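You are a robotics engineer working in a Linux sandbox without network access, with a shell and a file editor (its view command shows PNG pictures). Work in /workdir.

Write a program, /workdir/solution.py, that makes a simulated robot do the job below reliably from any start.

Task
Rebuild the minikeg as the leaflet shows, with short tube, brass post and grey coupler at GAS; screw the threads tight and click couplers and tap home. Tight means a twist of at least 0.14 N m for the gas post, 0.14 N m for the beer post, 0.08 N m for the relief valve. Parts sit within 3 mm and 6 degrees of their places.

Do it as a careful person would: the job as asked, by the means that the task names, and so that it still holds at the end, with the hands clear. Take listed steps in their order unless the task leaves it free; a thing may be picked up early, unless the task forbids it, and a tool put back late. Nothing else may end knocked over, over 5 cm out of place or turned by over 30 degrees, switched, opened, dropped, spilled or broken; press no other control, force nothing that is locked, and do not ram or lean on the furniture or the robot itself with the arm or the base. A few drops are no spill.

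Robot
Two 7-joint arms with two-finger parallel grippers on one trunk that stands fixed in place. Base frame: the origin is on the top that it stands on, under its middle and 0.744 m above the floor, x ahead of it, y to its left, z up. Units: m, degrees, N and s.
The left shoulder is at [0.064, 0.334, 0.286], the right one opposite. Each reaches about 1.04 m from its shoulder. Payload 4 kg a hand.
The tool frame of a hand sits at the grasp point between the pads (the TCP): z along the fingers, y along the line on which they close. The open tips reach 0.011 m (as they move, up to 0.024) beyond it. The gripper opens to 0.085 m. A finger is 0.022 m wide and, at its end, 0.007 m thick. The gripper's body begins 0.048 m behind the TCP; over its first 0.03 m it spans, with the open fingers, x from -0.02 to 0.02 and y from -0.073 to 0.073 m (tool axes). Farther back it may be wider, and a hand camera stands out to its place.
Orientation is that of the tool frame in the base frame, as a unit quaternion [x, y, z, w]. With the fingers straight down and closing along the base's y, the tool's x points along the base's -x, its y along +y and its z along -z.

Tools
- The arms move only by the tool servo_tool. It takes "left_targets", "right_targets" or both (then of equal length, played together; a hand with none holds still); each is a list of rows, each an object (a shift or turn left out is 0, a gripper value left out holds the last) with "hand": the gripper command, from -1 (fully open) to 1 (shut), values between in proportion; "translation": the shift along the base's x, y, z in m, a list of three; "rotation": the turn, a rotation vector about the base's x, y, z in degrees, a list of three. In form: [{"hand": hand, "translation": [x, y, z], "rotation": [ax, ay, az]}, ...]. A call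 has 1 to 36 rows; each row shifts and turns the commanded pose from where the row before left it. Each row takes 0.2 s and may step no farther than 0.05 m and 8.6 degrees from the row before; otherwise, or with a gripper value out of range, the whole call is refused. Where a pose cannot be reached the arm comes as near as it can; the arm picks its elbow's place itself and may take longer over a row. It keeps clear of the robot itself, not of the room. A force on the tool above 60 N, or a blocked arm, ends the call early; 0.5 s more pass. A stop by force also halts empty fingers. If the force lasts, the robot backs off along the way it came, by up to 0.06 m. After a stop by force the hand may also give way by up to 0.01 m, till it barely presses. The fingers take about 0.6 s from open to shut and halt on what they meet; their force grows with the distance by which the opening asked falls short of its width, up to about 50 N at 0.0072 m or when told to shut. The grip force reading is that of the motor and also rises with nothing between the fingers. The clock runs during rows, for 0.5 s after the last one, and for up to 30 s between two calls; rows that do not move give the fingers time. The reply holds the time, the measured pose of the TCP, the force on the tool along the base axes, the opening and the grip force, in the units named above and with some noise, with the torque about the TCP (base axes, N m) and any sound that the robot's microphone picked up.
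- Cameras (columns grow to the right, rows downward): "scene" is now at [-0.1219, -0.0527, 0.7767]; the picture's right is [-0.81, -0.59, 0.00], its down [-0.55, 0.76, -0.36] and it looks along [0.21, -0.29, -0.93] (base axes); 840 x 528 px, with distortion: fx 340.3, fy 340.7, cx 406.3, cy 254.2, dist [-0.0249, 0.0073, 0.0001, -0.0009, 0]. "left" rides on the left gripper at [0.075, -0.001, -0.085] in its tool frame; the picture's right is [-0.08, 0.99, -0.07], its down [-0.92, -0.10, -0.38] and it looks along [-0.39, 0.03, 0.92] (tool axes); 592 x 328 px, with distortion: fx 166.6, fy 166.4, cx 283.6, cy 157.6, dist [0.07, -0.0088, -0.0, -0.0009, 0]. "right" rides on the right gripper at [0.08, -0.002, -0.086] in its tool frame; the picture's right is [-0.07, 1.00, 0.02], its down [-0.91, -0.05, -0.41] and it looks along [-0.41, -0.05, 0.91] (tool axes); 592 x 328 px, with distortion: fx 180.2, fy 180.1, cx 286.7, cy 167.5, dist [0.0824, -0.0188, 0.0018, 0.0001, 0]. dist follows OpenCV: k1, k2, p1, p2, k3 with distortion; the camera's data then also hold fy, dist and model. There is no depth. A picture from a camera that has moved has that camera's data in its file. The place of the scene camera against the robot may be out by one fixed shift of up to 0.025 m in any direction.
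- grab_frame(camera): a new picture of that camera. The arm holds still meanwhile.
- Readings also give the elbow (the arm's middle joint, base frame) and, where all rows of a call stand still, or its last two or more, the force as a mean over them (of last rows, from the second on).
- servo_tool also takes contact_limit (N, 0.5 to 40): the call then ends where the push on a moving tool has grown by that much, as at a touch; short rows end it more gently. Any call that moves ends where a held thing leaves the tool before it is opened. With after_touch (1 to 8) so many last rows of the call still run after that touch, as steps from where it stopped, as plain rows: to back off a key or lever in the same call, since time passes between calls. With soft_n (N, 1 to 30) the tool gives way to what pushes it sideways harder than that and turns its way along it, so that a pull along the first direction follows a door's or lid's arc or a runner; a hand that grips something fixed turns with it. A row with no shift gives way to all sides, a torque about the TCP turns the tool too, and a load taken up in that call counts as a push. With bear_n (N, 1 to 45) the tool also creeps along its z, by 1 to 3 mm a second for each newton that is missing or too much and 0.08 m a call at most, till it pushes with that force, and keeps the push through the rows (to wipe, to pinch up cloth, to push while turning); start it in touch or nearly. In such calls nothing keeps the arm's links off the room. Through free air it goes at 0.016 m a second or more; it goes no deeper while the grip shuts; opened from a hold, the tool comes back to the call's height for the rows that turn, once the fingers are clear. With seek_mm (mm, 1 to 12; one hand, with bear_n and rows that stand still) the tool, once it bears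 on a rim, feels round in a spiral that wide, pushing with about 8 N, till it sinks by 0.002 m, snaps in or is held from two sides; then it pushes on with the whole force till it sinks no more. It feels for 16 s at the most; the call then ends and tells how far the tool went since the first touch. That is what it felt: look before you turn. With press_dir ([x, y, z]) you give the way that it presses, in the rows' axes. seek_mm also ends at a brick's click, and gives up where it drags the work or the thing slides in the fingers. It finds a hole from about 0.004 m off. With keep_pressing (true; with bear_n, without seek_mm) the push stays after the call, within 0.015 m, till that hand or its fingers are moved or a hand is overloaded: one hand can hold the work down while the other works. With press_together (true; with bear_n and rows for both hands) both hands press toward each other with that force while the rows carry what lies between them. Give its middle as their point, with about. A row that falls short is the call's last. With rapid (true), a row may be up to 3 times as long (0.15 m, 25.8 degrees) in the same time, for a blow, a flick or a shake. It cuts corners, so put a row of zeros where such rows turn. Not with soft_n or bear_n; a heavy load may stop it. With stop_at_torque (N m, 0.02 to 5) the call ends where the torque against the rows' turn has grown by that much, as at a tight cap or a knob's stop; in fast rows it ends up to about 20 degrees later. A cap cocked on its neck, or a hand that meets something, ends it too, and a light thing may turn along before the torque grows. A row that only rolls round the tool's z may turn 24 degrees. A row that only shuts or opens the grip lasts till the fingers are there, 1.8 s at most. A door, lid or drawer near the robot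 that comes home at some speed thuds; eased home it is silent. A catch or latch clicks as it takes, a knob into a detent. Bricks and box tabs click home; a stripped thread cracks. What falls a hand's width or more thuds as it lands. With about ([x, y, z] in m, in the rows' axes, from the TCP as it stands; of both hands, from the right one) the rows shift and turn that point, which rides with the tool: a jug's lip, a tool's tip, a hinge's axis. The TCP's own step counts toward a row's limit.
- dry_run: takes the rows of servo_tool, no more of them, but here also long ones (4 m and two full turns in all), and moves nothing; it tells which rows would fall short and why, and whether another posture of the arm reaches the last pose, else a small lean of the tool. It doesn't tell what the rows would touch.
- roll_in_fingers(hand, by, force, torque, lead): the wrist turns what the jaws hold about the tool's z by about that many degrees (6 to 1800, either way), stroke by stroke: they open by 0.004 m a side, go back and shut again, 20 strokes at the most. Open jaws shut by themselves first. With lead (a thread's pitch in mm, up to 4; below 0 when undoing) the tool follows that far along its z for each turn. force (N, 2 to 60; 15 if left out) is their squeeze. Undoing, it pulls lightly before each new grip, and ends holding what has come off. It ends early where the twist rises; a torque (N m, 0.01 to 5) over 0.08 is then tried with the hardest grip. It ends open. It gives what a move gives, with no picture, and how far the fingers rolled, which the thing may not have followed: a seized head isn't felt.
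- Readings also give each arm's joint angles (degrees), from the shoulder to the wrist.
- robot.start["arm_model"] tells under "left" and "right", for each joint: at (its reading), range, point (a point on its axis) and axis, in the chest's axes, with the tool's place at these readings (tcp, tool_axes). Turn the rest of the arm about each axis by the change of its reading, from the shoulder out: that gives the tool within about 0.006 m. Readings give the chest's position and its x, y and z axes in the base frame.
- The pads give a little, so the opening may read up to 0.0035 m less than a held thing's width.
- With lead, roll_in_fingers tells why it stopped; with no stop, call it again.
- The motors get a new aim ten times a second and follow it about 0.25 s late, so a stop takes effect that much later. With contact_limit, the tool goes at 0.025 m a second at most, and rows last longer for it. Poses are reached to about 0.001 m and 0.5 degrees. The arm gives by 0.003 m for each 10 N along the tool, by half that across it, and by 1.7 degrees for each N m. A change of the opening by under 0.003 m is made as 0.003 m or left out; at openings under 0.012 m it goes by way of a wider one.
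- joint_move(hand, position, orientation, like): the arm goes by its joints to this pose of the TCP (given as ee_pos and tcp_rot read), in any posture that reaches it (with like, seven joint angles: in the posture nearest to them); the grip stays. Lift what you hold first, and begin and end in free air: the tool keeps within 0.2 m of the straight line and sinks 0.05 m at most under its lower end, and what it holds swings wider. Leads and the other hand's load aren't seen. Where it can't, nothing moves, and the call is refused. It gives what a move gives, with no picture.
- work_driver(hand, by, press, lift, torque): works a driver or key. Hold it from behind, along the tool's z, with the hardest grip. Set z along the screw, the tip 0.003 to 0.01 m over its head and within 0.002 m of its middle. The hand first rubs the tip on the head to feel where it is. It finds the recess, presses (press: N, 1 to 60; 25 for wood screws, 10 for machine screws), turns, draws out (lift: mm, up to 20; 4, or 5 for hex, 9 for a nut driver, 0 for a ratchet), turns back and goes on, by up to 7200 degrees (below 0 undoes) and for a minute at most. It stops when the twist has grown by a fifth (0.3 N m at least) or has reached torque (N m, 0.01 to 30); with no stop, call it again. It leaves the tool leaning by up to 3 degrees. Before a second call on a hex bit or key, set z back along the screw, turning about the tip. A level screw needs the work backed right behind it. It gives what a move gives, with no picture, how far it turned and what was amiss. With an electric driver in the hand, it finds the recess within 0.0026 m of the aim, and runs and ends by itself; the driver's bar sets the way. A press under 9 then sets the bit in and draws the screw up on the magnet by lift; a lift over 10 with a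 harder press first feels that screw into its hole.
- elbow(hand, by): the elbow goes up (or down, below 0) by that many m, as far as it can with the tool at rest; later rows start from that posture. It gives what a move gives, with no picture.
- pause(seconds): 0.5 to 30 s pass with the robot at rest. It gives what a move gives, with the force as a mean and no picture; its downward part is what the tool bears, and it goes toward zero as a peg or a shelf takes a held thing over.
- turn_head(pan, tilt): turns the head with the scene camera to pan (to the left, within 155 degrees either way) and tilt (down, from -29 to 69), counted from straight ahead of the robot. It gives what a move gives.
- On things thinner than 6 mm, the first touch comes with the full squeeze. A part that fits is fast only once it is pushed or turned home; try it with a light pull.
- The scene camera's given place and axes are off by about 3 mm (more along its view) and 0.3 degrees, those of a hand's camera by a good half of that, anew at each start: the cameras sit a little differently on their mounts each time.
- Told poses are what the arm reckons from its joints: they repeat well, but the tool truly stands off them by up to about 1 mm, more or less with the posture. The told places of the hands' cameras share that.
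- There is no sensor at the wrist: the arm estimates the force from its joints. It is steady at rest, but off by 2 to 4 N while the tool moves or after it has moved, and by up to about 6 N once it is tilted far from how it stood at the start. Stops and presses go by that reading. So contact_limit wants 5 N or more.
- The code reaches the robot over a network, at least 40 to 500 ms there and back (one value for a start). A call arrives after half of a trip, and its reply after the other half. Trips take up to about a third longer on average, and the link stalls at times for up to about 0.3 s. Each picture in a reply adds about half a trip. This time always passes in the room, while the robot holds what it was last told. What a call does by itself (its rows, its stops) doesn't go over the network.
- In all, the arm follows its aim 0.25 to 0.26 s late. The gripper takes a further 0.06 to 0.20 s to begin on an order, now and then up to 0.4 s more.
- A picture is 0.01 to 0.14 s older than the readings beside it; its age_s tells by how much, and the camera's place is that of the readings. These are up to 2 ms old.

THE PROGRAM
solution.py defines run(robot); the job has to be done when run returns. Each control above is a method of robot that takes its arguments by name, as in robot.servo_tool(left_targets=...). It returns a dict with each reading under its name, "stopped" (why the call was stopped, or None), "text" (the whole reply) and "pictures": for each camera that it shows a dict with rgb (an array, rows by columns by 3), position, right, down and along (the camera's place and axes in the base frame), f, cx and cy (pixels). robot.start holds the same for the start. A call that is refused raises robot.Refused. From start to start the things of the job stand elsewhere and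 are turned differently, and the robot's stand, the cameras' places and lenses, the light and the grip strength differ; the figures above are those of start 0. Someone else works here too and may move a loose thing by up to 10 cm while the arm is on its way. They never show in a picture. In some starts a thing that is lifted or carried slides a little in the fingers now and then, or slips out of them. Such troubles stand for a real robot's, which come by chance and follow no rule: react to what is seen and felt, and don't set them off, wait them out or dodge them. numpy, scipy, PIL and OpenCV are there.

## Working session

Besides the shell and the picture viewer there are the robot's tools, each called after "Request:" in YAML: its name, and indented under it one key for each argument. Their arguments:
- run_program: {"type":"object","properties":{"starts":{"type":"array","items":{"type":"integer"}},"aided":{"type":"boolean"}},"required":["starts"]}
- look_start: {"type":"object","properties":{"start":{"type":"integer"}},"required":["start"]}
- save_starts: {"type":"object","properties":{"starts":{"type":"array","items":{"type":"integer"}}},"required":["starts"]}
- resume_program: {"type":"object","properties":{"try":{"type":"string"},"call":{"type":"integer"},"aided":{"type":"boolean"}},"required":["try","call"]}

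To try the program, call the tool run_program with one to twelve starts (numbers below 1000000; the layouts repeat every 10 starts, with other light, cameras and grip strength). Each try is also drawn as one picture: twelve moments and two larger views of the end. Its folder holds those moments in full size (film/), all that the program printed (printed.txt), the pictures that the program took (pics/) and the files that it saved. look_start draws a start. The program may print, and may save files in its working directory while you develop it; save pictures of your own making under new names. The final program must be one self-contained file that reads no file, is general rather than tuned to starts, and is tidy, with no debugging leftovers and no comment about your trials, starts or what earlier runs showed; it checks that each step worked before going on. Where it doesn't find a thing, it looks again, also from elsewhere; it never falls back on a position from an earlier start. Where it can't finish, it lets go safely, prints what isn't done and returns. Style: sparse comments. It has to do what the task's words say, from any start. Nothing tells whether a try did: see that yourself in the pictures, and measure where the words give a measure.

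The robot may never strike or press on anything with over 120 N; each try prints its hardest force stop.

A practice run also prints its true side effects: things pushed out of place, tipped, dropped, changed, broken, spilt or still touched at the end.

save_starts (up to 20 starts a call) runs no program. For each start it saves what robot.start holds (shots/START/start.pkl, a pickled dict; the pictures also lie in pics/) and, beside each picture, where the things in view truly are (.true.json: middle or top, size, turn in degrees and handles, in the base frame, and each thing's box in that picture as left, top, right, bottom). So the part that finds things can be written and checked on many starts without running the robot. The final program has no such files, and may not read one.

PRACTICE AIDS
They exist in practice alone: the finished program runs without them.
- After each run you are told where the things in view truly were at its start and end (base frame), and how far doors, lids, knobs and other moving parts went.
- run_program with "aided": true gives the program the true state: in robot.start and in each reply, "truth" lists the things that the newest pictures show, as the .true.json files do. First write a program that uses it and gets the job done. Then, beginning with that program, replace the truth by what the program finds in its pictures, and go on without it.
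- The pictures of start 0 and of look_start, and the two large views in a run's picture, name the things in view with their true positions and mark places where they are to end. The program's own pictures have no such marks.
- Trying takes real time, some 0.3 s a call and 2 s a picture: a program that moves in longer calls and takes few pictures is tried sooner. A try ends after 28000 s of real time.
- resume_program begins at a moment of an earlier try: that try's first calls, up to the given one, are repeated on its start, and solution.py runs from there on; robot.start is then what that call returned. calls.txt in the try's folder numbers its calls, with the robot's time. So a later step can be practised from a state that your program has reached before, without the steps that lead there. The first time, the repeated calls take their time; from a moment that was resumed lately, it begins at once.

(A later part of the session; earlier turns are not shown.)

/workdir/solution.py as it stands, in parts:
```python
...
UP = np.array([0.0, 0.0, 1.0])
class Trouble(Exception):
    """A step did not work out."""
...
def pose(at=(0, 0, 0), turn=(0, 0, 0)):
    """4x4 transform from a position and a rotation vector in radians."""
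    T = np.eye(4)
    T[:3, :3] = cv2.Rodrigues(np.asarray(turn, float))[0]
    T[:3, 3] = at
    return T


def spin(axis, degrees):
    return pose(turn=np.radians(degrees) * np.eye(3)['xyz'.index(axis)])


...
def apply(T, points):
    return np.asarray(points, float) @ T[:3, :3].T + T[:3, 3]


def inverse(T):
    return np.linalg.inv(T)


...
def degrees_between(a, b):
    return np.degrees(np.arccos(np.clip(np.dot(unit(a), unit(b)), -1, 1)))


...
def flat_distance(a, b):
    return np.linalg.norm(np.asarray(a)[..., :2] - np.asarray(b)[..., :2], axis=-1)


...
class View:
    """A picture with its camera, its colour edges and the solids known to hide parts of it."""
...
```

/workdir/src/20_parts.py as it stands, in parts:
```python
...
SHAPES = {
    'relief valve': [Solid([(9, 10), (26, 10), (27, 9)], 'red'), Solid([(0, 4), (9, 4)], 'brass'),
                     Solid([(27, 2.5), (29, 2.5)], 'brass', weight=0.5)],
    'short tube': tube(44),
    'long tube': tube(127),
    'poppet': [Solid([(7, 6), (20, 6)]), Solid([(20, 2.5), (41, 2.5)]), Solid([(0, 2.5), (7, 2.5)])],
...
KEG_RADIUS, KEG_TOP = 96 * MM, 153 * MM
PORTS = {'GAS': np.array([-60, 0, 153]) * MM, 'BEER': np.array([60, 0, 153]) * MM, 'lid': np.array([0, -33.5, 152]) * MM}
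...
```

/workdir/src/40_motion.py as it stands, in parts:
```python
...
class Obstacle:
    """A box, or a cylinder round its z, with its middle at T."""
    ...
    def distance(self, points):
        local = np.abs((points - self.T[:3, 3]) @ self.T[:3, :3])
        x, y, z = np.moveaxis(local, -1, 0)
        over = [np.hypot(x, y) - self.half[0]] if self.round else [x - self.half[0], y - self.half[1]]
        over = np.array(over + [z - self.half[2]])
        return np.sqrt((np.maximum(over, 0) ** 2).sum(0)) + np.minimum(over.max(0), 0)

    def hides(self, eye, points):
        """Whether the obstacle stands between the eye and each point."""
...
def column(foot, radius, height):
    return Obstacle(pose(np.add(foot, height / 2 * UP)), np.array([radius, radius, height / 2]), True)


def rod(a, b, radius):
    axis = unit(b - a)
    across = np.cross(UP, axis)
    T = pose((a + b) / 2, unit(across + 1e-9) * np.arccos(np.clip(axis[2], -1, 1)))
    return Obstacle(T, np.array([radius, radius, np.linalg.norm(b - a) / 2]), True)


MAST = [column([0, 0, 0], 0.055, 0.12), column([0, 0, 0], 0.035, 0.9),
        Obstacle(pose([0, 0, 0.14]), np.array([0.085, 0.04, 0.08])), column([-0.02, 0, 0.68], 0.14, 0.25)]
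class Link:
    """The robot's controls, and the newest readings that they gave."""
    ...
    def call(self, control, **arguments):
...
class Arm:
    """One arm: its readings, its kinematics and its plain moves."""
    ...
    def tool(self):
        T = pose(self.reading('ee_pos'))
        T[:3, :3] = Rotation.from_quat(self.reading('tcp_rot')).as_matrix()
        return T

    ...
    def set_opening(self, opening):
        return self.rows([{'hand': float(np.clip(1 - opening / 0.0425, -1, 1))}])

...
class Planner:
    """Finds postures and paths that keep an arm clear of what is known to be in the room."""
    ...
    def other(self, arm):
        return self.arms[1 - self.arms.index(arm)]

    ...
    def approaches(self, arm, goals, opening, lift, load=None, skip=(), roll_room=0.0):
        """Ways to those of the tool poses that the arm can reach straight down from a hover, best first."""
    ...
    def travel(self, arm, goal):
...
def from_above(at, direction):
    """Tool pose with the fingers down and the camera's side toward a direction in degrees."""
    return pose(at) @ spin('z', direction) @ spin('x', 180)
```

```bash
cd /workdir; df -h . | tail -1; wc -l src/*.py
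cat > mk.sh <<'EOF'
#!/bin/bash
cd /workdir; cat src/[1-9][0-9]_*.py "$@" > solution.py; python3 -m py_compile solution.py && wc -l solution.py
EOF
chmod +x mk.sh
cat > src/50_scene.py <<'EOF'


# ---------------------------------------------------------------- what is known of the room

TABLE = np.array([0.75, 1.4])


@dataclass
class Part:
    """A part of the kit. T is its pose in the room, or in the tool's frame while it is a hand's load."""
    kind: str
    T: np.ndarray
    name: str = ''

    @property
    def middle(self):
        return apply(self.T, [0, 0, LENGTH[self.kind] / 2])

    def obstacles(self):
        found = []
        for solid in SHAPES[self.kind]:
            if solid.paint != 'hole':
                axis = solid.normals[-1]
                along = (solid.corners - solid.middle) @ axis
                radius = np.linalg.norm(solid.corners - solid.middle - along[:, None] * axis, axis=1).max()
                found.append(rod(*apply(self.T, [solid.middle + s * axis for s in (along.min(), along.max())]), radius))
        return found


LENGTH = {kind: max(s.corners[:, 2].max() for s in solids if s.paint != 'hole') for kind, solids in SHAPES.items()}


class Scene:
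    def __init__(self):
        self.table_z = 0.0
        self.table = self.leaflet = self.keg = None
        self.blocks, self.loose, self.fitted, self.unknown = [], [], [], []

    def inside_table(self, points):
        """How far the points lie inside the table's edges."""
        return (TABLE / 2 - np.abs(apply(inverse(self.table), points)[..., :2])).min(-1)

    def furniture(self):
        found = list(self.blocks)
        if self.leaflet is not None:
            found += [Obstacle(self.leaflet @ pose([-0.075, 0, 0.132]) @ spin('y', -29), np.array([0.012, 0.222, 0.163])),
                      Obstacle(self.leaflet @ pose([-0.15, 0, 0.1]), np.array([0.05, 0.222, 0.1]))]
        if self.keg is not None:
            found += [column(self.keg[:3, 3], KEG_RADIUS, 0.14), column(self.keg[:3, 3], 0.05, 0.15)]
        return found

    def obstacles(self, skip=()):
        found = self.furniture() + self.unknown
        if self.leaflet is not None:
            back = np.sign(self.table[:3, 0] @ -self.leaflet[:3, 0])
            found.append(Obstacle(self.table @ pose([back * (TABLE[0] / 2 + 0.48), 0, 0]), np.array([0.5, 2, 2])))
        for part in self.loose + self.fitted:
            if not any(part is other for other in skip):
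                found += part.obstacles()
        return found


def sight_angle(picture, tool):
    """Degrees between the tool's z and the middle of the free part of a hand camera's picture."""
    along = tool[:3, :3].T @ picture['along']
    upper_edge = np.degrees(np.arctan2(-along[0], along[2]) - np.arctan(picture['cy'] / picture['f']))
    return max((upper_edge + 33) / 2, 10)


class Eyes:
    """Takes pictures, and moves a hand to where its camera sees a point."""

    def __init__(self, link, arms, planner):
        self.link, self.arms, self.planner, self.scene = link, arms, planner, planner.scene
        start = link.robot.start['pictures']
        self.mount = {arm: apply(inverse(arm.tool), start[arm.name]['position']) for arm in arms}
        self.sight = {arm: sight_angle(start[arm.name], arm.tool) for arm in arms}
        self.head_fix = np.eye(4)

    def picture(self, camera):
        return self.link.call('grab_frame', camera=camera)['pictures'][camera]

    def from_head(self, pan, tilt=66):
        self.link.call('turn_head', pan=pan, tilt=tilt)
        view = View(self.picture('scene'))
        view.T = self.head_fix @ view.T
        return view

    def from_hand(self, arm):
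        view = View(self.picture(arm.name), arm.tool)
        view.T = arm.tool @ arm.camera_fix @ inverse(arm.tool) @ view.T
        return view

    def park(self, arm):
        side = np.sign(arm.base[1])
        spot = arm.base + [0.17, 0.29 * side, 0.36]
        if np.linalg.norm(arm.tool[:3, 3] - spot) > 0.02:
            ways = self.planner.approaches(arm, [from_above(spot, a) for a in range(0, 360, 30)], arm.opening, 0, arm.load)
            if not ways:
                raise Trouble(f'no place to rest the {arm.name} arm')
            self.planner.travel(arm, ways[0].hover)

    def go(self, way):
        self.park(self.planner.other(way.arm))
        self.planner.travel(way.arm, way.hover)

    def viewpoints(self, arm, point, distance, slant, unlike=()):
        """Ways to poses from which a hand camera sees a point, slant degrees off the vertical."""
        sight = spin('y', -self.sight[arm])[:3, 2]
        goals = []
        for direction in range(0, 360, 30):
            T = from_above([0, 0, 0], direction) @ spin('y', min(self.sight[arm] - slant, 0))
            eye = point - distance * T[:3, :3] @ sight
            blocked = any(o.hides(eye, point[None])[0] for o in self.scene.furniture() + MAST[:3] if o.distance(point) > 0.003)
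            if not blocked and all(degrees_between(eye - point, view.eye - point) > 22 for view in unlike):
                goals.append(pose(eye - T[:3, :3] @ self.mount[arm]) @ T)
        return self.planner.approaches(arm, goals, arm.opening, 0, arm.load) if goals else []

    def look(self, point, distance, slant, arms=None, unlike=()):
        """A picture of a point from about that distance, unlike the views given."""
        point = np.asarray(point, float)
        for farther, angle in ((0, slant), (0.035, slant), (0.035, 15), (0.08, 25), (0.08, 40), (0.15, 25), (0.15, 45), (0.25, 45)):
            ways = [w for arm in arms or self.arms for w in self.viewpoints(arm, point, distance + farther, angle, unlike)]
            for way in sorted(ways, key=lambda w: w.cost + 0.7 * flat_distance(w.arm.tool[:3, 3], point))[:3]:
                try:
                    self.go(way)
                except Trouble:
                    continue
                return self.from_hand(way.arm)
        raise Trouble('no viewpoint in reach')
EOF
cat > src/rec.py <<'EOF'


import pickle, time as _time
REC = dict(pics=[], truth={}, tag='', calls=[])
_call = Link.call
def _logged(self, control, **a):
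    reply = _call(self, control, **a)
    for t in reply.get('truth') or []:
        REC['truth'][t['name'] + (str(t['centre']) if t['name'] == 'poppet' else '')] = t
    if control == 'grab_frame':
        REC['pics'].append(dict(camera=a['camera'], tag=REC['tag'], truth=reply.get('truth'), read={k: v for k, v in self.readings.items() if k.endswith(('ee_pos', 'tcp_rot', 'width', 'angles', 'clock'))}))
    if reply.get('stopped') and not REC.get('quiet'): print('   stop:', control, reply['stopped'][:160])
    return reply
Link.call = _logged
def dump(): pickle.dump({k: v for k, v in REC.items()}, open('rec.pkl', 'wb'))
def truth_scene(scene):
    scene.blocks, scene.loose, scene.unknown = [], [], []
    for t in REC['truth'].values():
        n, c = t['name'], np.array(t['centre'])
        if n == 'party minikeg':
            scene.table_z = t['foot_top_z'][0]; scene.keg = pose([c[0], c[1], scene.table_z]) @ spin('z', t['yaw'])
        elif n == 'leaflet':
            scene.leaflet = pose([c[0], c[1], t['foot_top_z'][0]]) @ spin('z', t['yaw'] - 90) @ pose([0.0965, 0, 0])
        elif 'block' in n:
            scene.blocks.append(Obstacle(pose(c) @ spin('z', t['yaw']) @ spin('x', t['tilt']), np.array(t['size']) / 2))
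        else:
            scene.unknown.append(column([c[0], c[1], -0.01], max(t['size'][:2] if t['tilt'] < 45 else t['size']) / 2, t['foot_top_z'][1] + 0.01))
    scene.table = pose([0.1 if scene.leaflet is None or scene.leaflet[0, 0] > 0 else 0.3, scene.keg[1, 3], 0])
EOF
cat > src/e4.py <<'EOF'

def run(robot):
    try: collect(robot)
    finally: dump()
def collect(robot):
    t0 = _time.time()
    link = Link(robot); arms = [Arm(link, 'left'), Arm(link, 'right')]; scene = Scene(); planner = Planner(arms, scene); eyes = Eyes(link, arms, planner)
    for arm in arms: eyes.park(arm)
    REC['tag'] = 'head'
    for pan in (0, 60, -60): eyes.from_head(pan)
    truth_scene(scene)
    keg = scene.keg[:3, 3]
    for arm in arms:
        REC['tag'] = 'keg'; views = []
        for slant in (15, 15, 35, 35):
            try: views.append(eyes.look(keg + 0.15 * UP, 0.19, slant, [arm], views))
            except Trouble as e: print('keg', arm.name, e)
        if views:
            REC['tag'] = 'pads'; arm.set_opening(0.02); eyes.from_hand(arm); arm.set_opening(0.05); eyes.from_hand(arm)
    print('keg done', link.readings['clock'])
    REC['tag'] = 'survey'
    front = 1 if scene.leaflet is None else np.sign(scene.leaflet[0, 0])
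    for j, dy in enumerate((-0.44, -0.22, 0, 0.22, 0.44)):
        for dx in (0.13, -0.1)[::1 if j % 2 else -1]:
            p = keg + [front * (dx + 0.04 * (dy == 0)), dy, 0]
            if dy == 0 and dx < 0: continue
            try: eyes.look(p, 0.32, 15, [arms[0] if p[1] > -0.08 else arms[1]])
            except Trouble as e: print('survey', p, e)
    print('survey done', link.readings['clock'])
    truth_scene(scene)
    for t in sorted(REC['truth'].values(), key=lambda t: -t['centre'][1]):
        if t['name'] in ('party minikeg', 'leaflet') or 'block' in t['name']: continue
        REC['tag'] = t['name'] + str(t['centre']); views = []
        p = np.array(t['centre']); p[2] = max(p[2], t['foot_top_z'][1] - 0.025)
        for slant in (15, 35):
            try: views.append(eyes.look(p, 0.145, slant, None, views))
            except Trouble as e: print(t['name'], e)
        print(t['name'], [round(float(np.linalg.norm(v.eye - p)), 3) for v in views], end='; ')
    print('real', _time.time() - t0, _time.process_time())
EOF
./mk.sh src/rec.py src/e4.py
```

```text
/dev/vda        252G  1.5G   80G   2% /
  135 src/10_geometry.py
   47 src/20_parts.py
  142 src/30_vision.py
  360 src/40_motion.py
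   67 src/base0.py
   12 src/e1.py
   26 src/e2.py
   27 src/e3.py
   51 src/kin0.py
  867 total
881 solution.py
```

Request:
run_program:
  starts: [20,23]
  aided: true

```text
start 20: the program ran to its end; ended at 243 s after 121 calls; force stops 0; side effects: none; picture: runs/006_start20/film.png
truly, at the start (base frame, m): party minikeg middle [0.229, -0.302, 0.074], turned 93.0 degrees; short dip tube middle [0.399, -0.039, 0.018], turned 142.0 degrees; poppet middle [0.22, -0.729, 0.017], turned -68.0 degrees; long dip tube middle [0.104, -0.127, 0.064], turned 119.0 degrees; poppet middle [0.143, -0.079, 0.05], turned -162.0 degrees; gas post middle [0.285, -0.021, 0.009], turned 136.0 degrees; gas coupler middle [0.333, -0.595, 0.009], turned -132.0 degrees; beer post middle [0.362, -0.512, 0.009], turned 157.0 degrees; beer coupler middle [0.286, -0.472, 0.012], turned 132.0 degrees; relief valve middle [0.359, -0.386, 0.006], turned -67.0 degrees; keg tap middle [0.198, -0.043, 0.058], turned 51.0 degrees
truly, at the end (base frame, m): party minikeg middle [0.229, -0.302, 0.074], turned 93.0 degrees; short dip tube middle [0.399, -0.039, 0.018], turned 142.0 degrees; poppet middle [0.22, -0.729, 0.017], turned -68.0 degrees; long dip tube middle [0.104, -0.127, 0.064], turned 119.0 degrees; poppet middle [0.143, -0.079, 0.05], turned -162.0 degrees; gas post middle [0.285, -0.021, 0.009], turned 136.0 degrees; gas coupler middle [0.333, -0.595, 0.009], turned -132.0 degrees; beer post middle [0.362, -0.512, 0.009], turned 157.0 degrees; beer coupler middle [0.286, -0.472, 0.012], turned 132.0 degrees; relief valve middle [0.359, -0.386, 0.006], turned -67.0 degrees; keg tap middle [0.198, -0.043, 0.058], turned 51.0 degrees; low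 oak block middle [0.177, -0.631, 0.006], turned 54.0 degrees; leaflet middle [-0.113, -0.64, 0.129], turned 85.0 degrees
keg done 93.5
survey done 141.7
gas post [0.145, 0.145]; short dip tube [0.145, 0.145]; keg tap [0.144, 0.144]; poppet [0.145, 0.145]; long dip tube [0.145, 0.145]; relief valve [0.145, 0.145]; beer coupler [0.145, 0.145]; beer post [0.145, 0.145]; gas coupler [0.145, 0.145]; poppet [0.145, 0.145]; real 171.1238009929657 5.17530928

start 23: the program ran to its end; ended at 361 s after 147 calls; force stops 0; side effects: none; picture: runs/006_start23/film.png
truly, at the start (base frame, m): party minikeg middle [0.22, -0.076, 0.077], turned -103.0 degrees; short dip tube middle [0.138, 0.267, 0.021], turned -143.0 degrees; poppet middle [0.162, 0.225, 0.005], turned 93.0 degrees; long dip tube middle [0.221, -0.327, 0.067], turned -170.0 degrees; poppet middle [0.251, -0.382, 0.053], turned 23.0 degrees; gas post middle [0.034, 0.098, 0.012], turned -1.0 degrees; gas coupler middle [0.012, 0.212, 0.012], turned -31.0 degrees; beer post middle [0.007, -0.158, 0.012], turned -6.0 degrees; beer coupler middle [0.133, -0.262, 0.015], turned -6.0 degrees; relief valve middle [0.189, 0.085, 0.009], turned -126.0 degrees; keg tap middle [0.263, -0.446, 0.061], turned -61.0 degrees; leaflet middle [0.487, 0.192, 0.132], turned -90.0 degrees; high oak block middle [0.251, -0.382, 0.019], turned -61.0 degrees
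truly, at the end (base frame, m): party minikeg middle [0.22, -0.076, 0.077], turned -103.0 degrees; short dip tube middle [0.138, 0.267, 0.021], turned -143.0 degrees; poppet middle [0.162, 0.225, 0.005], turned 93.0 degrees; long dip tube middle [0.221, -0.327, 0.067], turned -170.0 degrees; poppet middle [0.251, -0.382, 0.053], turned 23.0 degrees; gas post middle [0.034, 0.098, 0.012], turned -1.0 degrees; gas coupler middle [0.012, 0.212, 0.012], turned -31.0 degrees; beer post middle [0.007, -0.158, 0.012], turned -6.0 degrees; beer coupler middle [0.133, -0.262, 0.015], turned -6.0 degrees; relief valve middle [0.189, 0.085, 0.009], turned -126.0 degrees; keg tap middle [0.263, -0.446, 0.061], turned -61.0 degrees; high oak block middle [0.251, -0.382, 0.019], turned -61.0 degrees
keg done 90.7
survey done 149.4
short dip tube [0.225, 0.18]; poppet [0.145, 0.145]; gas coupler [0.225, 0.145]; gas post [0.225, 0.145]; relief valve [0.145, 0.144]; beer post [0.144, 0.145]; beer coupler [0.225, 0.18]; long dip tube [0.145, 0.144]; poppet [0.18, 0.145]; keg tap [0.145, 0.145]; real 254.18019890785217 16.607764704
```

```bash
cd /workdir && ls && wc -l src/*.py && cat mk.sh dev.py
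```

```text
__pycache__
crop.py
dev.py
mk.sh
pics
runs
shots
solution.py
src
start0
t1.py
t2.py
t3.py
t4.py
v
  135 src/10_geometry.py
   47 src/20_parts.py
  142 src/30_vision.py
  360 src/40_motion.py
  130 src/50_scene.py
   67 src/base0.py
   12 src/e1.py
   26 src/e2.py
   27 src/e3.py
   39 src/e4.py
   51 src/kin0.py
   28 src/rec.py
 1064 total
#!/bin/bash
cd /workdir; cat src/[1-9][0-9]_*.py "$@" > solution.py; python3 -m py_compile solution.py && wc -l solution.py
import glob, pickle, sys, os
for _f in sorted(glob.glob('/workdir/src/[1-8][0-9]_*.py')):
    exec(compile(open(_f).read(), _f, 'exec'))
def tool_of(r, h):
    T = pose(r[h + '_ee_pos']); T[:3, :3] = Rotation.from_quat(r[h + '_tcp_rot']).as_matrix(); return T
def load0(f, h):
    d = pickle.load(open(f, 'rb')); v = View(d, tool_of(d['read'], h) if h != 'scene' else None); v.d = d; return v
def overlay(v, items, at, half=45, sc=4, gamma=0.8, label='', flip=False, edges=False):
    u = v.project(np.array(at)); s = -sc if flip else sc
    M = np.array([[s, 0, sc * half - s * u[0]], [0, s, sc * half - s * u[1]]], float)
    src = v.rgb[:, :, ::-1]
    if edges:
        e = v.tensor[..., 0] + v.tensor[..., 2]; src = np.repeat((255 * e / (e + 12))[..., None], 3, 2)
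    im = cv2.warpAffine(np.ascontiguousarray(src), M, (int(2 * half * sc),) * 2, flags=cv2.INTER_CUBIC)
    im = (255 * np.clip(im / 255., 0, 1) ** gamma).astype(np.uint8)
    for solids, T in items:
        _, uv, n, w, outer = v.edges_of(solids, T)
        ok = sample(v.usable, uv) > 0.9
        for p, o, k in zip(uv @ M[:, :2].T + M[:, 2], outer, ok):
            x, y = np.round(p).astype(int)
            if 0 <= x < im.shape[1] - 1 and 0 <= y < im.shape[0] - 1: im[y:y + 1, x:x + 1] = ((0, 255, 0) if o else (255, 255, 0)) if k else (0, 0, 255)
    cv2.putText(im, label, (3, 14), 0, 0.45, (0, 255, 255), 1)
    return im
def grid(ims, n):
    ims = list(ims)
    while len(ims) % n: ims.append(ims[0] * 0)
    return np.vstack([np.hstack(ims[i:i + n]) for i in range(0, len(ims), n)])
```

```bash
cd /workdir && cat src/10_geometry.py src/20_parts.py src/30_vision.py
```

```text
"""Rebuilds the minikeg: relief valve, dip tubes, poppets, posts, couplers and tap."""
from dataclasses import dataclass, field

import cv2
import numpy as np
from scipy.spatial.transform import Rotation

MM = 0.001
UP = np.array([0.0, 0.0, 1.0])


class Trouble(Exception):
    """A step did not work out."""


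# ---------------------------------------------------------------- geometry

def unit(v):
    v = np.asarray(v, float)
    return v / np.linalg.norm(v, axis=-1, keepdims=True)


def pose(at=(0, 0, 0), turn=(0, 0, 0)):
    """4x4 transform from a position and a rotation vector in radians."""
    T = np.eye(4)
    T[:3, :3] = cv2.Rodrigues(np.asarray(turn, float))[0]
    T[:3, 3] = at
    return T


def spin(axis, degrees):
    return pose(turn=np.radians(degrees) * np.eye(3)['xyz'.index(axis)])


def raised(T, height):
    return pose(height * UP) @ T


def apply(T, points):
    return np.asarray(points, float) @ T[:3, :3].T + T[:3, 3]


def inverse(T):
    return np.linalg.inv(T)


def turn_between(A, B):
    """Rotation vector that takes the orientation of A to that of B."""
    return Rotation.from_matrix(B[:3, :3] @ A[:3, :3].T).as_rotvec()


def degrees_between(a, b):
    return np.degrees(np.arccos(np.clip(np.dot(unit(a), unit(b)), -1, 1)))


def heading(v):
    return np.degrees(np.arctan2(v[1], v[0]))


def flat_distance(a, b):
    return np.linalg.norm(np.asarray(a)[..., :2] - np.asarray(b)[..., :2], axis=-1)


class Solid:
    """Convex body turned from a profile of (height, radius) pairs in mm."""

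    def __init__(self, profile, paint='steel', sides=28, place=np.eye(4), stretch=(1, 1), weight=1.0):
        height, radius = np.array(profile, float).T * MM
        angle = (np.arange(sides) + 0.5) * 2 * np.pi / sides
        radius = radius / np.cos(np.pi / sides) ** (1 if sides < 8 else 0.5)
        ring = np.stack([np.outer(radius, np.cos(angle)) * stretch[0], np.outer(radius, np.sin(angle)) * stretch[1],
                         np.repeat(height[:, None], sides, 1)], -1)
        ring = apply(place, ring)
        after = np.roll(ring, -1, 1)
        normals = unit(np.cross(after[:-1] - ring[:-1], ring[1:] - ring[:-1])).reshape(-1, 3)
        self.normals = np.vstack([normals, -place[:3, 2], place[:3, 2]])
        anchors = np.vstack([ring[:-1].reshape(-1, 3), ring[0, 0], ring[-1, 0]])
        self.offsets = (self.normals * anchors).sum(1)
        face = np.arange(len(normals)).reshape(-1, sides)
        below = np.vstack([np.full(sides, len(normals)), face])
        above = np.vstack([face, np.full(sides, len(normals) + 1)])
        self.starts = np.vstack([ring.reshape(-1, 3), ring[:-1].reshape(-1, 3)])
        self.ends = np.vstack([after.reshape(-1, 3), ring[1:].reshape(-1, 3)])
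        self.left = np.concatenate([below.ravel(), np.roll(face, 1, 1).ravel()])
        self.right = np.concatenate([above.ravel(), face.ravel()])
        self.sharp = (self.normals[self.left] * self.normals[self.right]).sum(1) < 0.75
        self.corners = ring.reshape(-1, 3)
        self.middle = self.corners.mean(0)
        self.paint, self.weight = paint, weight

    def crossing(self, eye, points):
        """Where the lines from the eye (0) through the points (1) enter the solid; inf if they miss it."""
        rate = (points - eye) @ self.normals.T
        with np.errstate(divide='ignore', invalid='ignore'):
            t = (self.offsets - self.normals @ eye) / rate
        enter = np.where(rate < 0, t, -np.inf).max(1)
        leave = np.where(rate > 0, t, np.inf).min(1)
        return np.where((enter < leave) & (leave > 0), enter, np.inf)


def box(low, high, **more):
    low, high = np.array(low, float), np.array(high, float)
    centre = pose((low + high) / 2 * [MM, MM, 0])
    place = more.pop('place', np.eye(4)) @ centre
    return Solid([(low[2], 1), (high[2], 1)], sides=4, stretch=(high - low)[:2] / 2, place=place, **more)


def hole(height, radius, **more):
    return Solid([(height - 0.05, radius), (height + 0.05, radius)], 'hole', **more)


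def outline(solids, eye, spacing):
    """Visible edges of a body: points, directions, weights, and whether each borders on the background."""
    found = []
    for index, s in enumerate(solids):
        facing = s.normals @ eye > s.offsets
        rim = facing[s.left] != facing[s.right]
        shown = np.flatnonzero(rim | (facing[s.left] & s.sharp))
        span = s.ends[shown] - s.starts[shown]
        seen = np.linalg.norm(np.cross(span, unit(s.starts[shown] - eye)), axis=1)
        count = np.ceil(seen / spacing + 1e-9).astype(int)
        edge = np.repeat(np.arange(len(shown)), count)
        along = (np.arange(len(edge)) - (np.cumsum(count) - count)[edge] + 0.5) / count[edge]
        found.append(np.column_stack([s.starts[shown][edge] + along[:, None] * span[edge], unit(span)[edge],
                                      (seen / count)[edge] * s.weight, rim[shown][edge], np.full(len(edge), index)]))
    found = np.vstack(found)
    found = found[found[:, 6] > 0.02 * spacing]
    points, owner = found[:, :3], found[:, 8]
    nearest = np.full(len(points), np.inf)
    for index, s in enumerate(solids):
        others = owner != index
        nearest[others] = np.minimum(nearest[others], s.crossing(eye, points[others]))
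    keep = nearest > 1 - 1e-5
    outer = (found[:, 7] > 0) & np.isinf(nearest)
    return points[keep], found[keep, 3:6], found[keep, 6], outer[keep]


# ---------------------------------------------------------------- the kit (sizes in mm, origin at a part's foot)

def post(paint):
    return [Solid([(0, 13), (27.5, 13)], paint, sides=6), Solid([(27.5, 12.5), (29.5, 12.5), (31, 11)], paint, weight=0.5),
            Solid([(31, 7), (46.5, 7), (48, 5.5)], paint), hole(0, 10), hole(48, 3.2)]


def coupler(paint):
    return [Solid([(0, 14.5), (39.3, 14.5), (42, 11.8)], paint), Solid([(2, 16.5), (10.3, 16.5)], paint), hole(0, 8.5)]


def tube(length):
    return [Solid([(length - 2, 8), (length, 8)]), Solid([(0, 4), (length - 2, 4)]), hole(length, 3.3)]


def sideways(height, start, end, radius):
    return Solid([(start, radius), (end, radius)], place=pose([0, 0, height * MM]) @ spin('y', 90))


SHAPES = {
    'relief valve': [Solid([(9, 10), (26, 10), (27, 9)], 'red'), Solid([(0, 4), (9, 4)], 'brass'),
                     Solid([(27, 2.5), (29, 2.5)], 'brass', weight=0.5)],
    'short tube': tube(44),
    'long tube': tube(127),
    'poppet': [Solid([(7, 6), (20, 6)]), Solid([(20, 2.5), (41, 2.5)]), Solid([(0, 2.5), (7, 2.5)])],
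    'gas post': post('brass'),
    'beer post': post('steel'),
    'gas coupler': coupler('grey') + [sideways(31.5, 14.4, 35.5, 3.7)],
    'beer coupler': coupler('black') + [hole(42, 5.5)],
    'tap': [Solid([(15, 10), (39, 10)]), Solid([(39, 4), (73, 7.2)], 'blue'), Solid([(0, 5), (15, 5)]),
            sideways(30, 9.9, 47, 3.3)],
}

KEG_RADIUS, KEG_TOP = 96 * MM, 153 * MM
PORTS = {'GAS': np.array([-60, 0, 153]) * MM, 'BEER': np.array([60, 0, 153]) * MM, 'lid': np.array([0, -33.5, 152]) * MM}


def port_shape(name, paint):
    place = pose(PORTS[name] * [1, 1, 0])
    return [Solid([(139, 16.5), (140.5, 16.5)], paint, place=place), Solid([(140.5, 9.4), (153, 9.4)], place=place, weight=0.5),
            hole(153, 5.5, place=place)]


PORT_SHAPES = {'GAS': port_shape('GAS', 'red'), 'BEER': port_shape('BEER', 'blue'),
               'lid': [hole(152, 5, place=pose(PORTS['lid'] * [1, 1, 0]))]}


# ---------------------------------------------------------------- pictures

def sample(image, uv):
    shape = uv.shape[:-1]
    flat = np.zeros((-(-int(np.prod(shape)) // 4096) * 4096 or 4096, 2), np.float32)
    flat[:np.prod(shape)] = uv.reshape(-1, 2)
    values = cv2.remap(image, flat.reshape(-1, 4096, 2), None, cv2.INTER_LINEAR)
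    return values.reshape(len(flat), -1)[:np.prod(shape)].reshape(shape + image.shape[2:])


def blur(image, sigma):
    return cv2.GaussianBlur(image, (0, 0), sigma)


class View:
    """A picture with its camera, its colour edges and the solids known to hide parts of it."""

    def __init__(self, picture, tool=None):
        u, _, vt = np.linalg.svd(np.column_stack([picture['right'], picture['down'], picture['along']]))
        self.T = pose(picture['position'])
        self.T[:3, :3] = u @ vt
        self.tool = tool
        self.focal = np.array([picture['f'], picture.get('fy', picture['f'])], float)
        self.centre = np.array([picture['cx'], picture['cy']], float)
        self.dist = np.array(picture.get('dist', np.zeros(5)), float)
        self.rgb = np.asarray(picture['rgb'], np.float32)[..., :3]
        self.size = np.array(self.rgb.shape[1::-1])
        self.usable = np.zeros(self.rgb.shape[:2], np.float32)
        self.usable[3:-3, 3:-3] = 1
        self.widest = np.linalg.norm(self.undistort(np.array([[0, 0], [1, 0], [0, 1], [1, 1]]) * self.size), axis=1).max()
        self.tensor = self.edge_tensor()

    @property
    def eye(self):
        return self.T[:3, 3]

    def edge_tensor(self):
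        """Per pixel, the xx, xy and yy energy of sharp colour edges in units of the picture's grain."""
        mix = np.array([[1, 1, 1], [1, -1, 0], [1, 1, -2]], np.float32) / np.sqrt([[3], [2], [6]], dtype=np.float32)
        image = self.rgb @ mix.T
        level = np.sqrt(blur(image[..., 0], 5) + 25)[..., None]

        def slopes(sigma):
            smooth = blur(image, sigma)
            return [cv2.Sobel(smooth, cv2.CV_32F, *d, ksize=1) / level for d in ((1, 0), (0, 1))]
        (gx, gy), (wx, wy) = slopes(0.9), slopes(3.0)
        grain = np.median(np.hypot(gx - wx, gy - wy).reshape(-1, 3), axis=0)
        grain = np.hypot(grain, np.array([0.16, 0.07, 0.07], np.float32))
        gx, gy, wx, wy = gx / grain, gy / grain, wx / grain, wy / grain
        tensor = np.stack([(gx * gx).sum(2), (gx * gy).sum(2), (gy * gy).sum(2)], -1)
        broad = np.sqrt((wx * wx + wy * wy).sum(2) / (tensor[..., 0] + tensor[..., 2] + 1e-6))
        return tensor * (np.clip(1.1 - broad, 0, 0.7) ** 2 / 0.49)[..., None]

    def undistort(self, uv):
        K = np.array([[self.focal[0], 0, self.centre[0]], [0, self.focal[1], self.centre[1]], [0, 0, 1]])
        uv = np.asarray(uv, float).reshape(-1, 1, 2)
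        return cv2.undistortPointsIter(uv, K, self.dist, None, None, (3, 40, 1e-6)).reshape(-1, 2)

    def rays(self, uv):
        flat = self.undistort(uv)
        return unit(np.column_stack([flat, np.ones(len(flat))]) @ self.T[:3, :3].T)

    def at_height(self, uv, z):
        rays = self.rays(uv)
        return self.eye + rays * (z - self.eye[2]) / np.minimum(rays[:, 2:], -1e-3)

    def project(self, points):
        local = (np.asarray(points, float) - self.eye) @ self.T[:3, :3]
        depth = np.maximum(local[..., 2], np.hypot(local[..., 0], local[..., 1]) / (1.15 * self.widest) + 1e-9)
        x, y = local[..., 0] / depth, local[..., 1] / depth
        k1, k2, p1, p2, k3 = self.dist
        r2 = x * x + y * y
        gain = 1 + r2 * (k1 + r2 * (k2 + r2 * k3))
        bent = np.stack([x * gain + 2 * p1 * x * y + p2 * (r2 + 2 * x * x),
                         y * gain + 2 * p2 * x * y + p1 * (r2 + 2 * y * y)], -1)
        return np.where((depth > local[..., 2])[..., None], -1e3, bent * self.focal + self.centre)

    def scale(self, point):
        """Pixels a metre at this point."""
        return self.focal[0] / max((point - self.eye) @ self.T[:3, 2], 0.02)

    def edges_of(self, solids, T, step=2.0):
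        """A body's outline in this picture: points on the body, pixels, normals, weights, outer or not."""
        scale = self.scale(apply(T, solids[0].middle))
        points, directions, weights, outer = outline(solids, apply(inverse(T), self.eye), step / scale)
        uv = self.project(apply(T, points))
        along = self.project(apply(T, points + 1e-5 * directions)) - uv
        normals = unit(along[:, ::-1] * [1, -1] + 1e-12)
        return points, uv, normals, weights * scale * np.where(outer, 1, 0.6), outer

    def strength(self, uv, normals):
        """Strength of the edges at these pixels that run across the normals."""
        xx, xy, yy = np.moveaxis(sample(self.tensor, uv), -1, 0)
        nx, ny = normals[..., 0], normals[..., 1]
        return np.sqrt(np.maximum((xx - yy) * (nx * nx - ny * ny) + 4 * xy * nx * ny, 0))

    def nearest_edges(self, uv, normals, reach):
        """Offset along each normal to the likeliest edge, and how sure that edge is (0 to 1)."""
        offsets = np.arange(-np.ceil(reach) - 0.5, np.ceil(reach) + 0.6, 0.5)
        profile = self.strength(uv[:, None] + offsets[:, None] * normals[:, None], normals[:, None])
        before, peak, after = profile[:, :-2], profile[:, 1:-1], profile[:, 2:]
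        where = offsets[1:-1] + 0.25 * (after - before) / np.maximum(2 * peak - before - after, 1e-6)
        sure = np.where((peak > before) & (peak >= after), peak ** 2 / (peak ** 2 + 12), 0)
        best = (sure * np.exp(-(np.clip(where, -99, 99) / reach) ** 2)).argmax(1)[:, None]
        sure = np.take_along_axis(sure, best, 1)[:, 0]
        return np.where(sure > 0, np.take_along_axis(where, best, 1)[:, 0], 0), sure


def refine(views, solids, place, spread, reaches=(4, 3, 2, 1.5, 1.2)):
    """Fits place(x, view), the pose of a body, to the edges; x starts at zero and is held there by its spread."""
    spread = np.asarray(spread, float)
    x = np.zeros(len(spread))
    for reach in reaches:
        rows, misses, trust = [], [], []
        for view in views:
            points, uv, normals, weights, _ = view.edges_of(solids, place(x, view))
            offset, sure = view.nearest_edges(uv, normals, reach)
            moved = [view.project(apply(place(x + dx, view), points)) - uv for dx in np.diag(spread * 1e-3)]
            rows.append(1e3 * (np.array(moved) * normals).sum(-1).T)
            misses.append(offset)
            trust.append(sure * weights * (sample(view.usable, uv) > 0.9))
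        J, miss, trust = np.vstack(rows), np.concatenate(misses), np.concatenate(trust)
        step = np.zeros(len(x))
        for width in (reach, reach / 2, reach / 3):
            w = 0.5 * trust / (1 + ((miss - J @ step) / width) ** 2)
            step = np.linalg.solve(J.T * w @ J + np.eye(len(x)), J.T * w @ miss - x / spread)
        x = x + step * spread
    return x


def support(views, solids, T):
    """Share of a body's visible outline that lies on edges, and the visible length in pixels."""
    gained = total = 0.0
    for view in views:
        _, uv, normals, weights, _ = view.edges_of(solids, T)
        offset, sure = view.nearest_edges(uv, normals, 1.5)
        weights = weights * (sample(view.usable, uv) > 0.9)
        gained += weights @ (sure * np.exp(-(offset / 1.2) ** 2))
        total += weights.sum()
    return gained / (total + 1e-9), total
```

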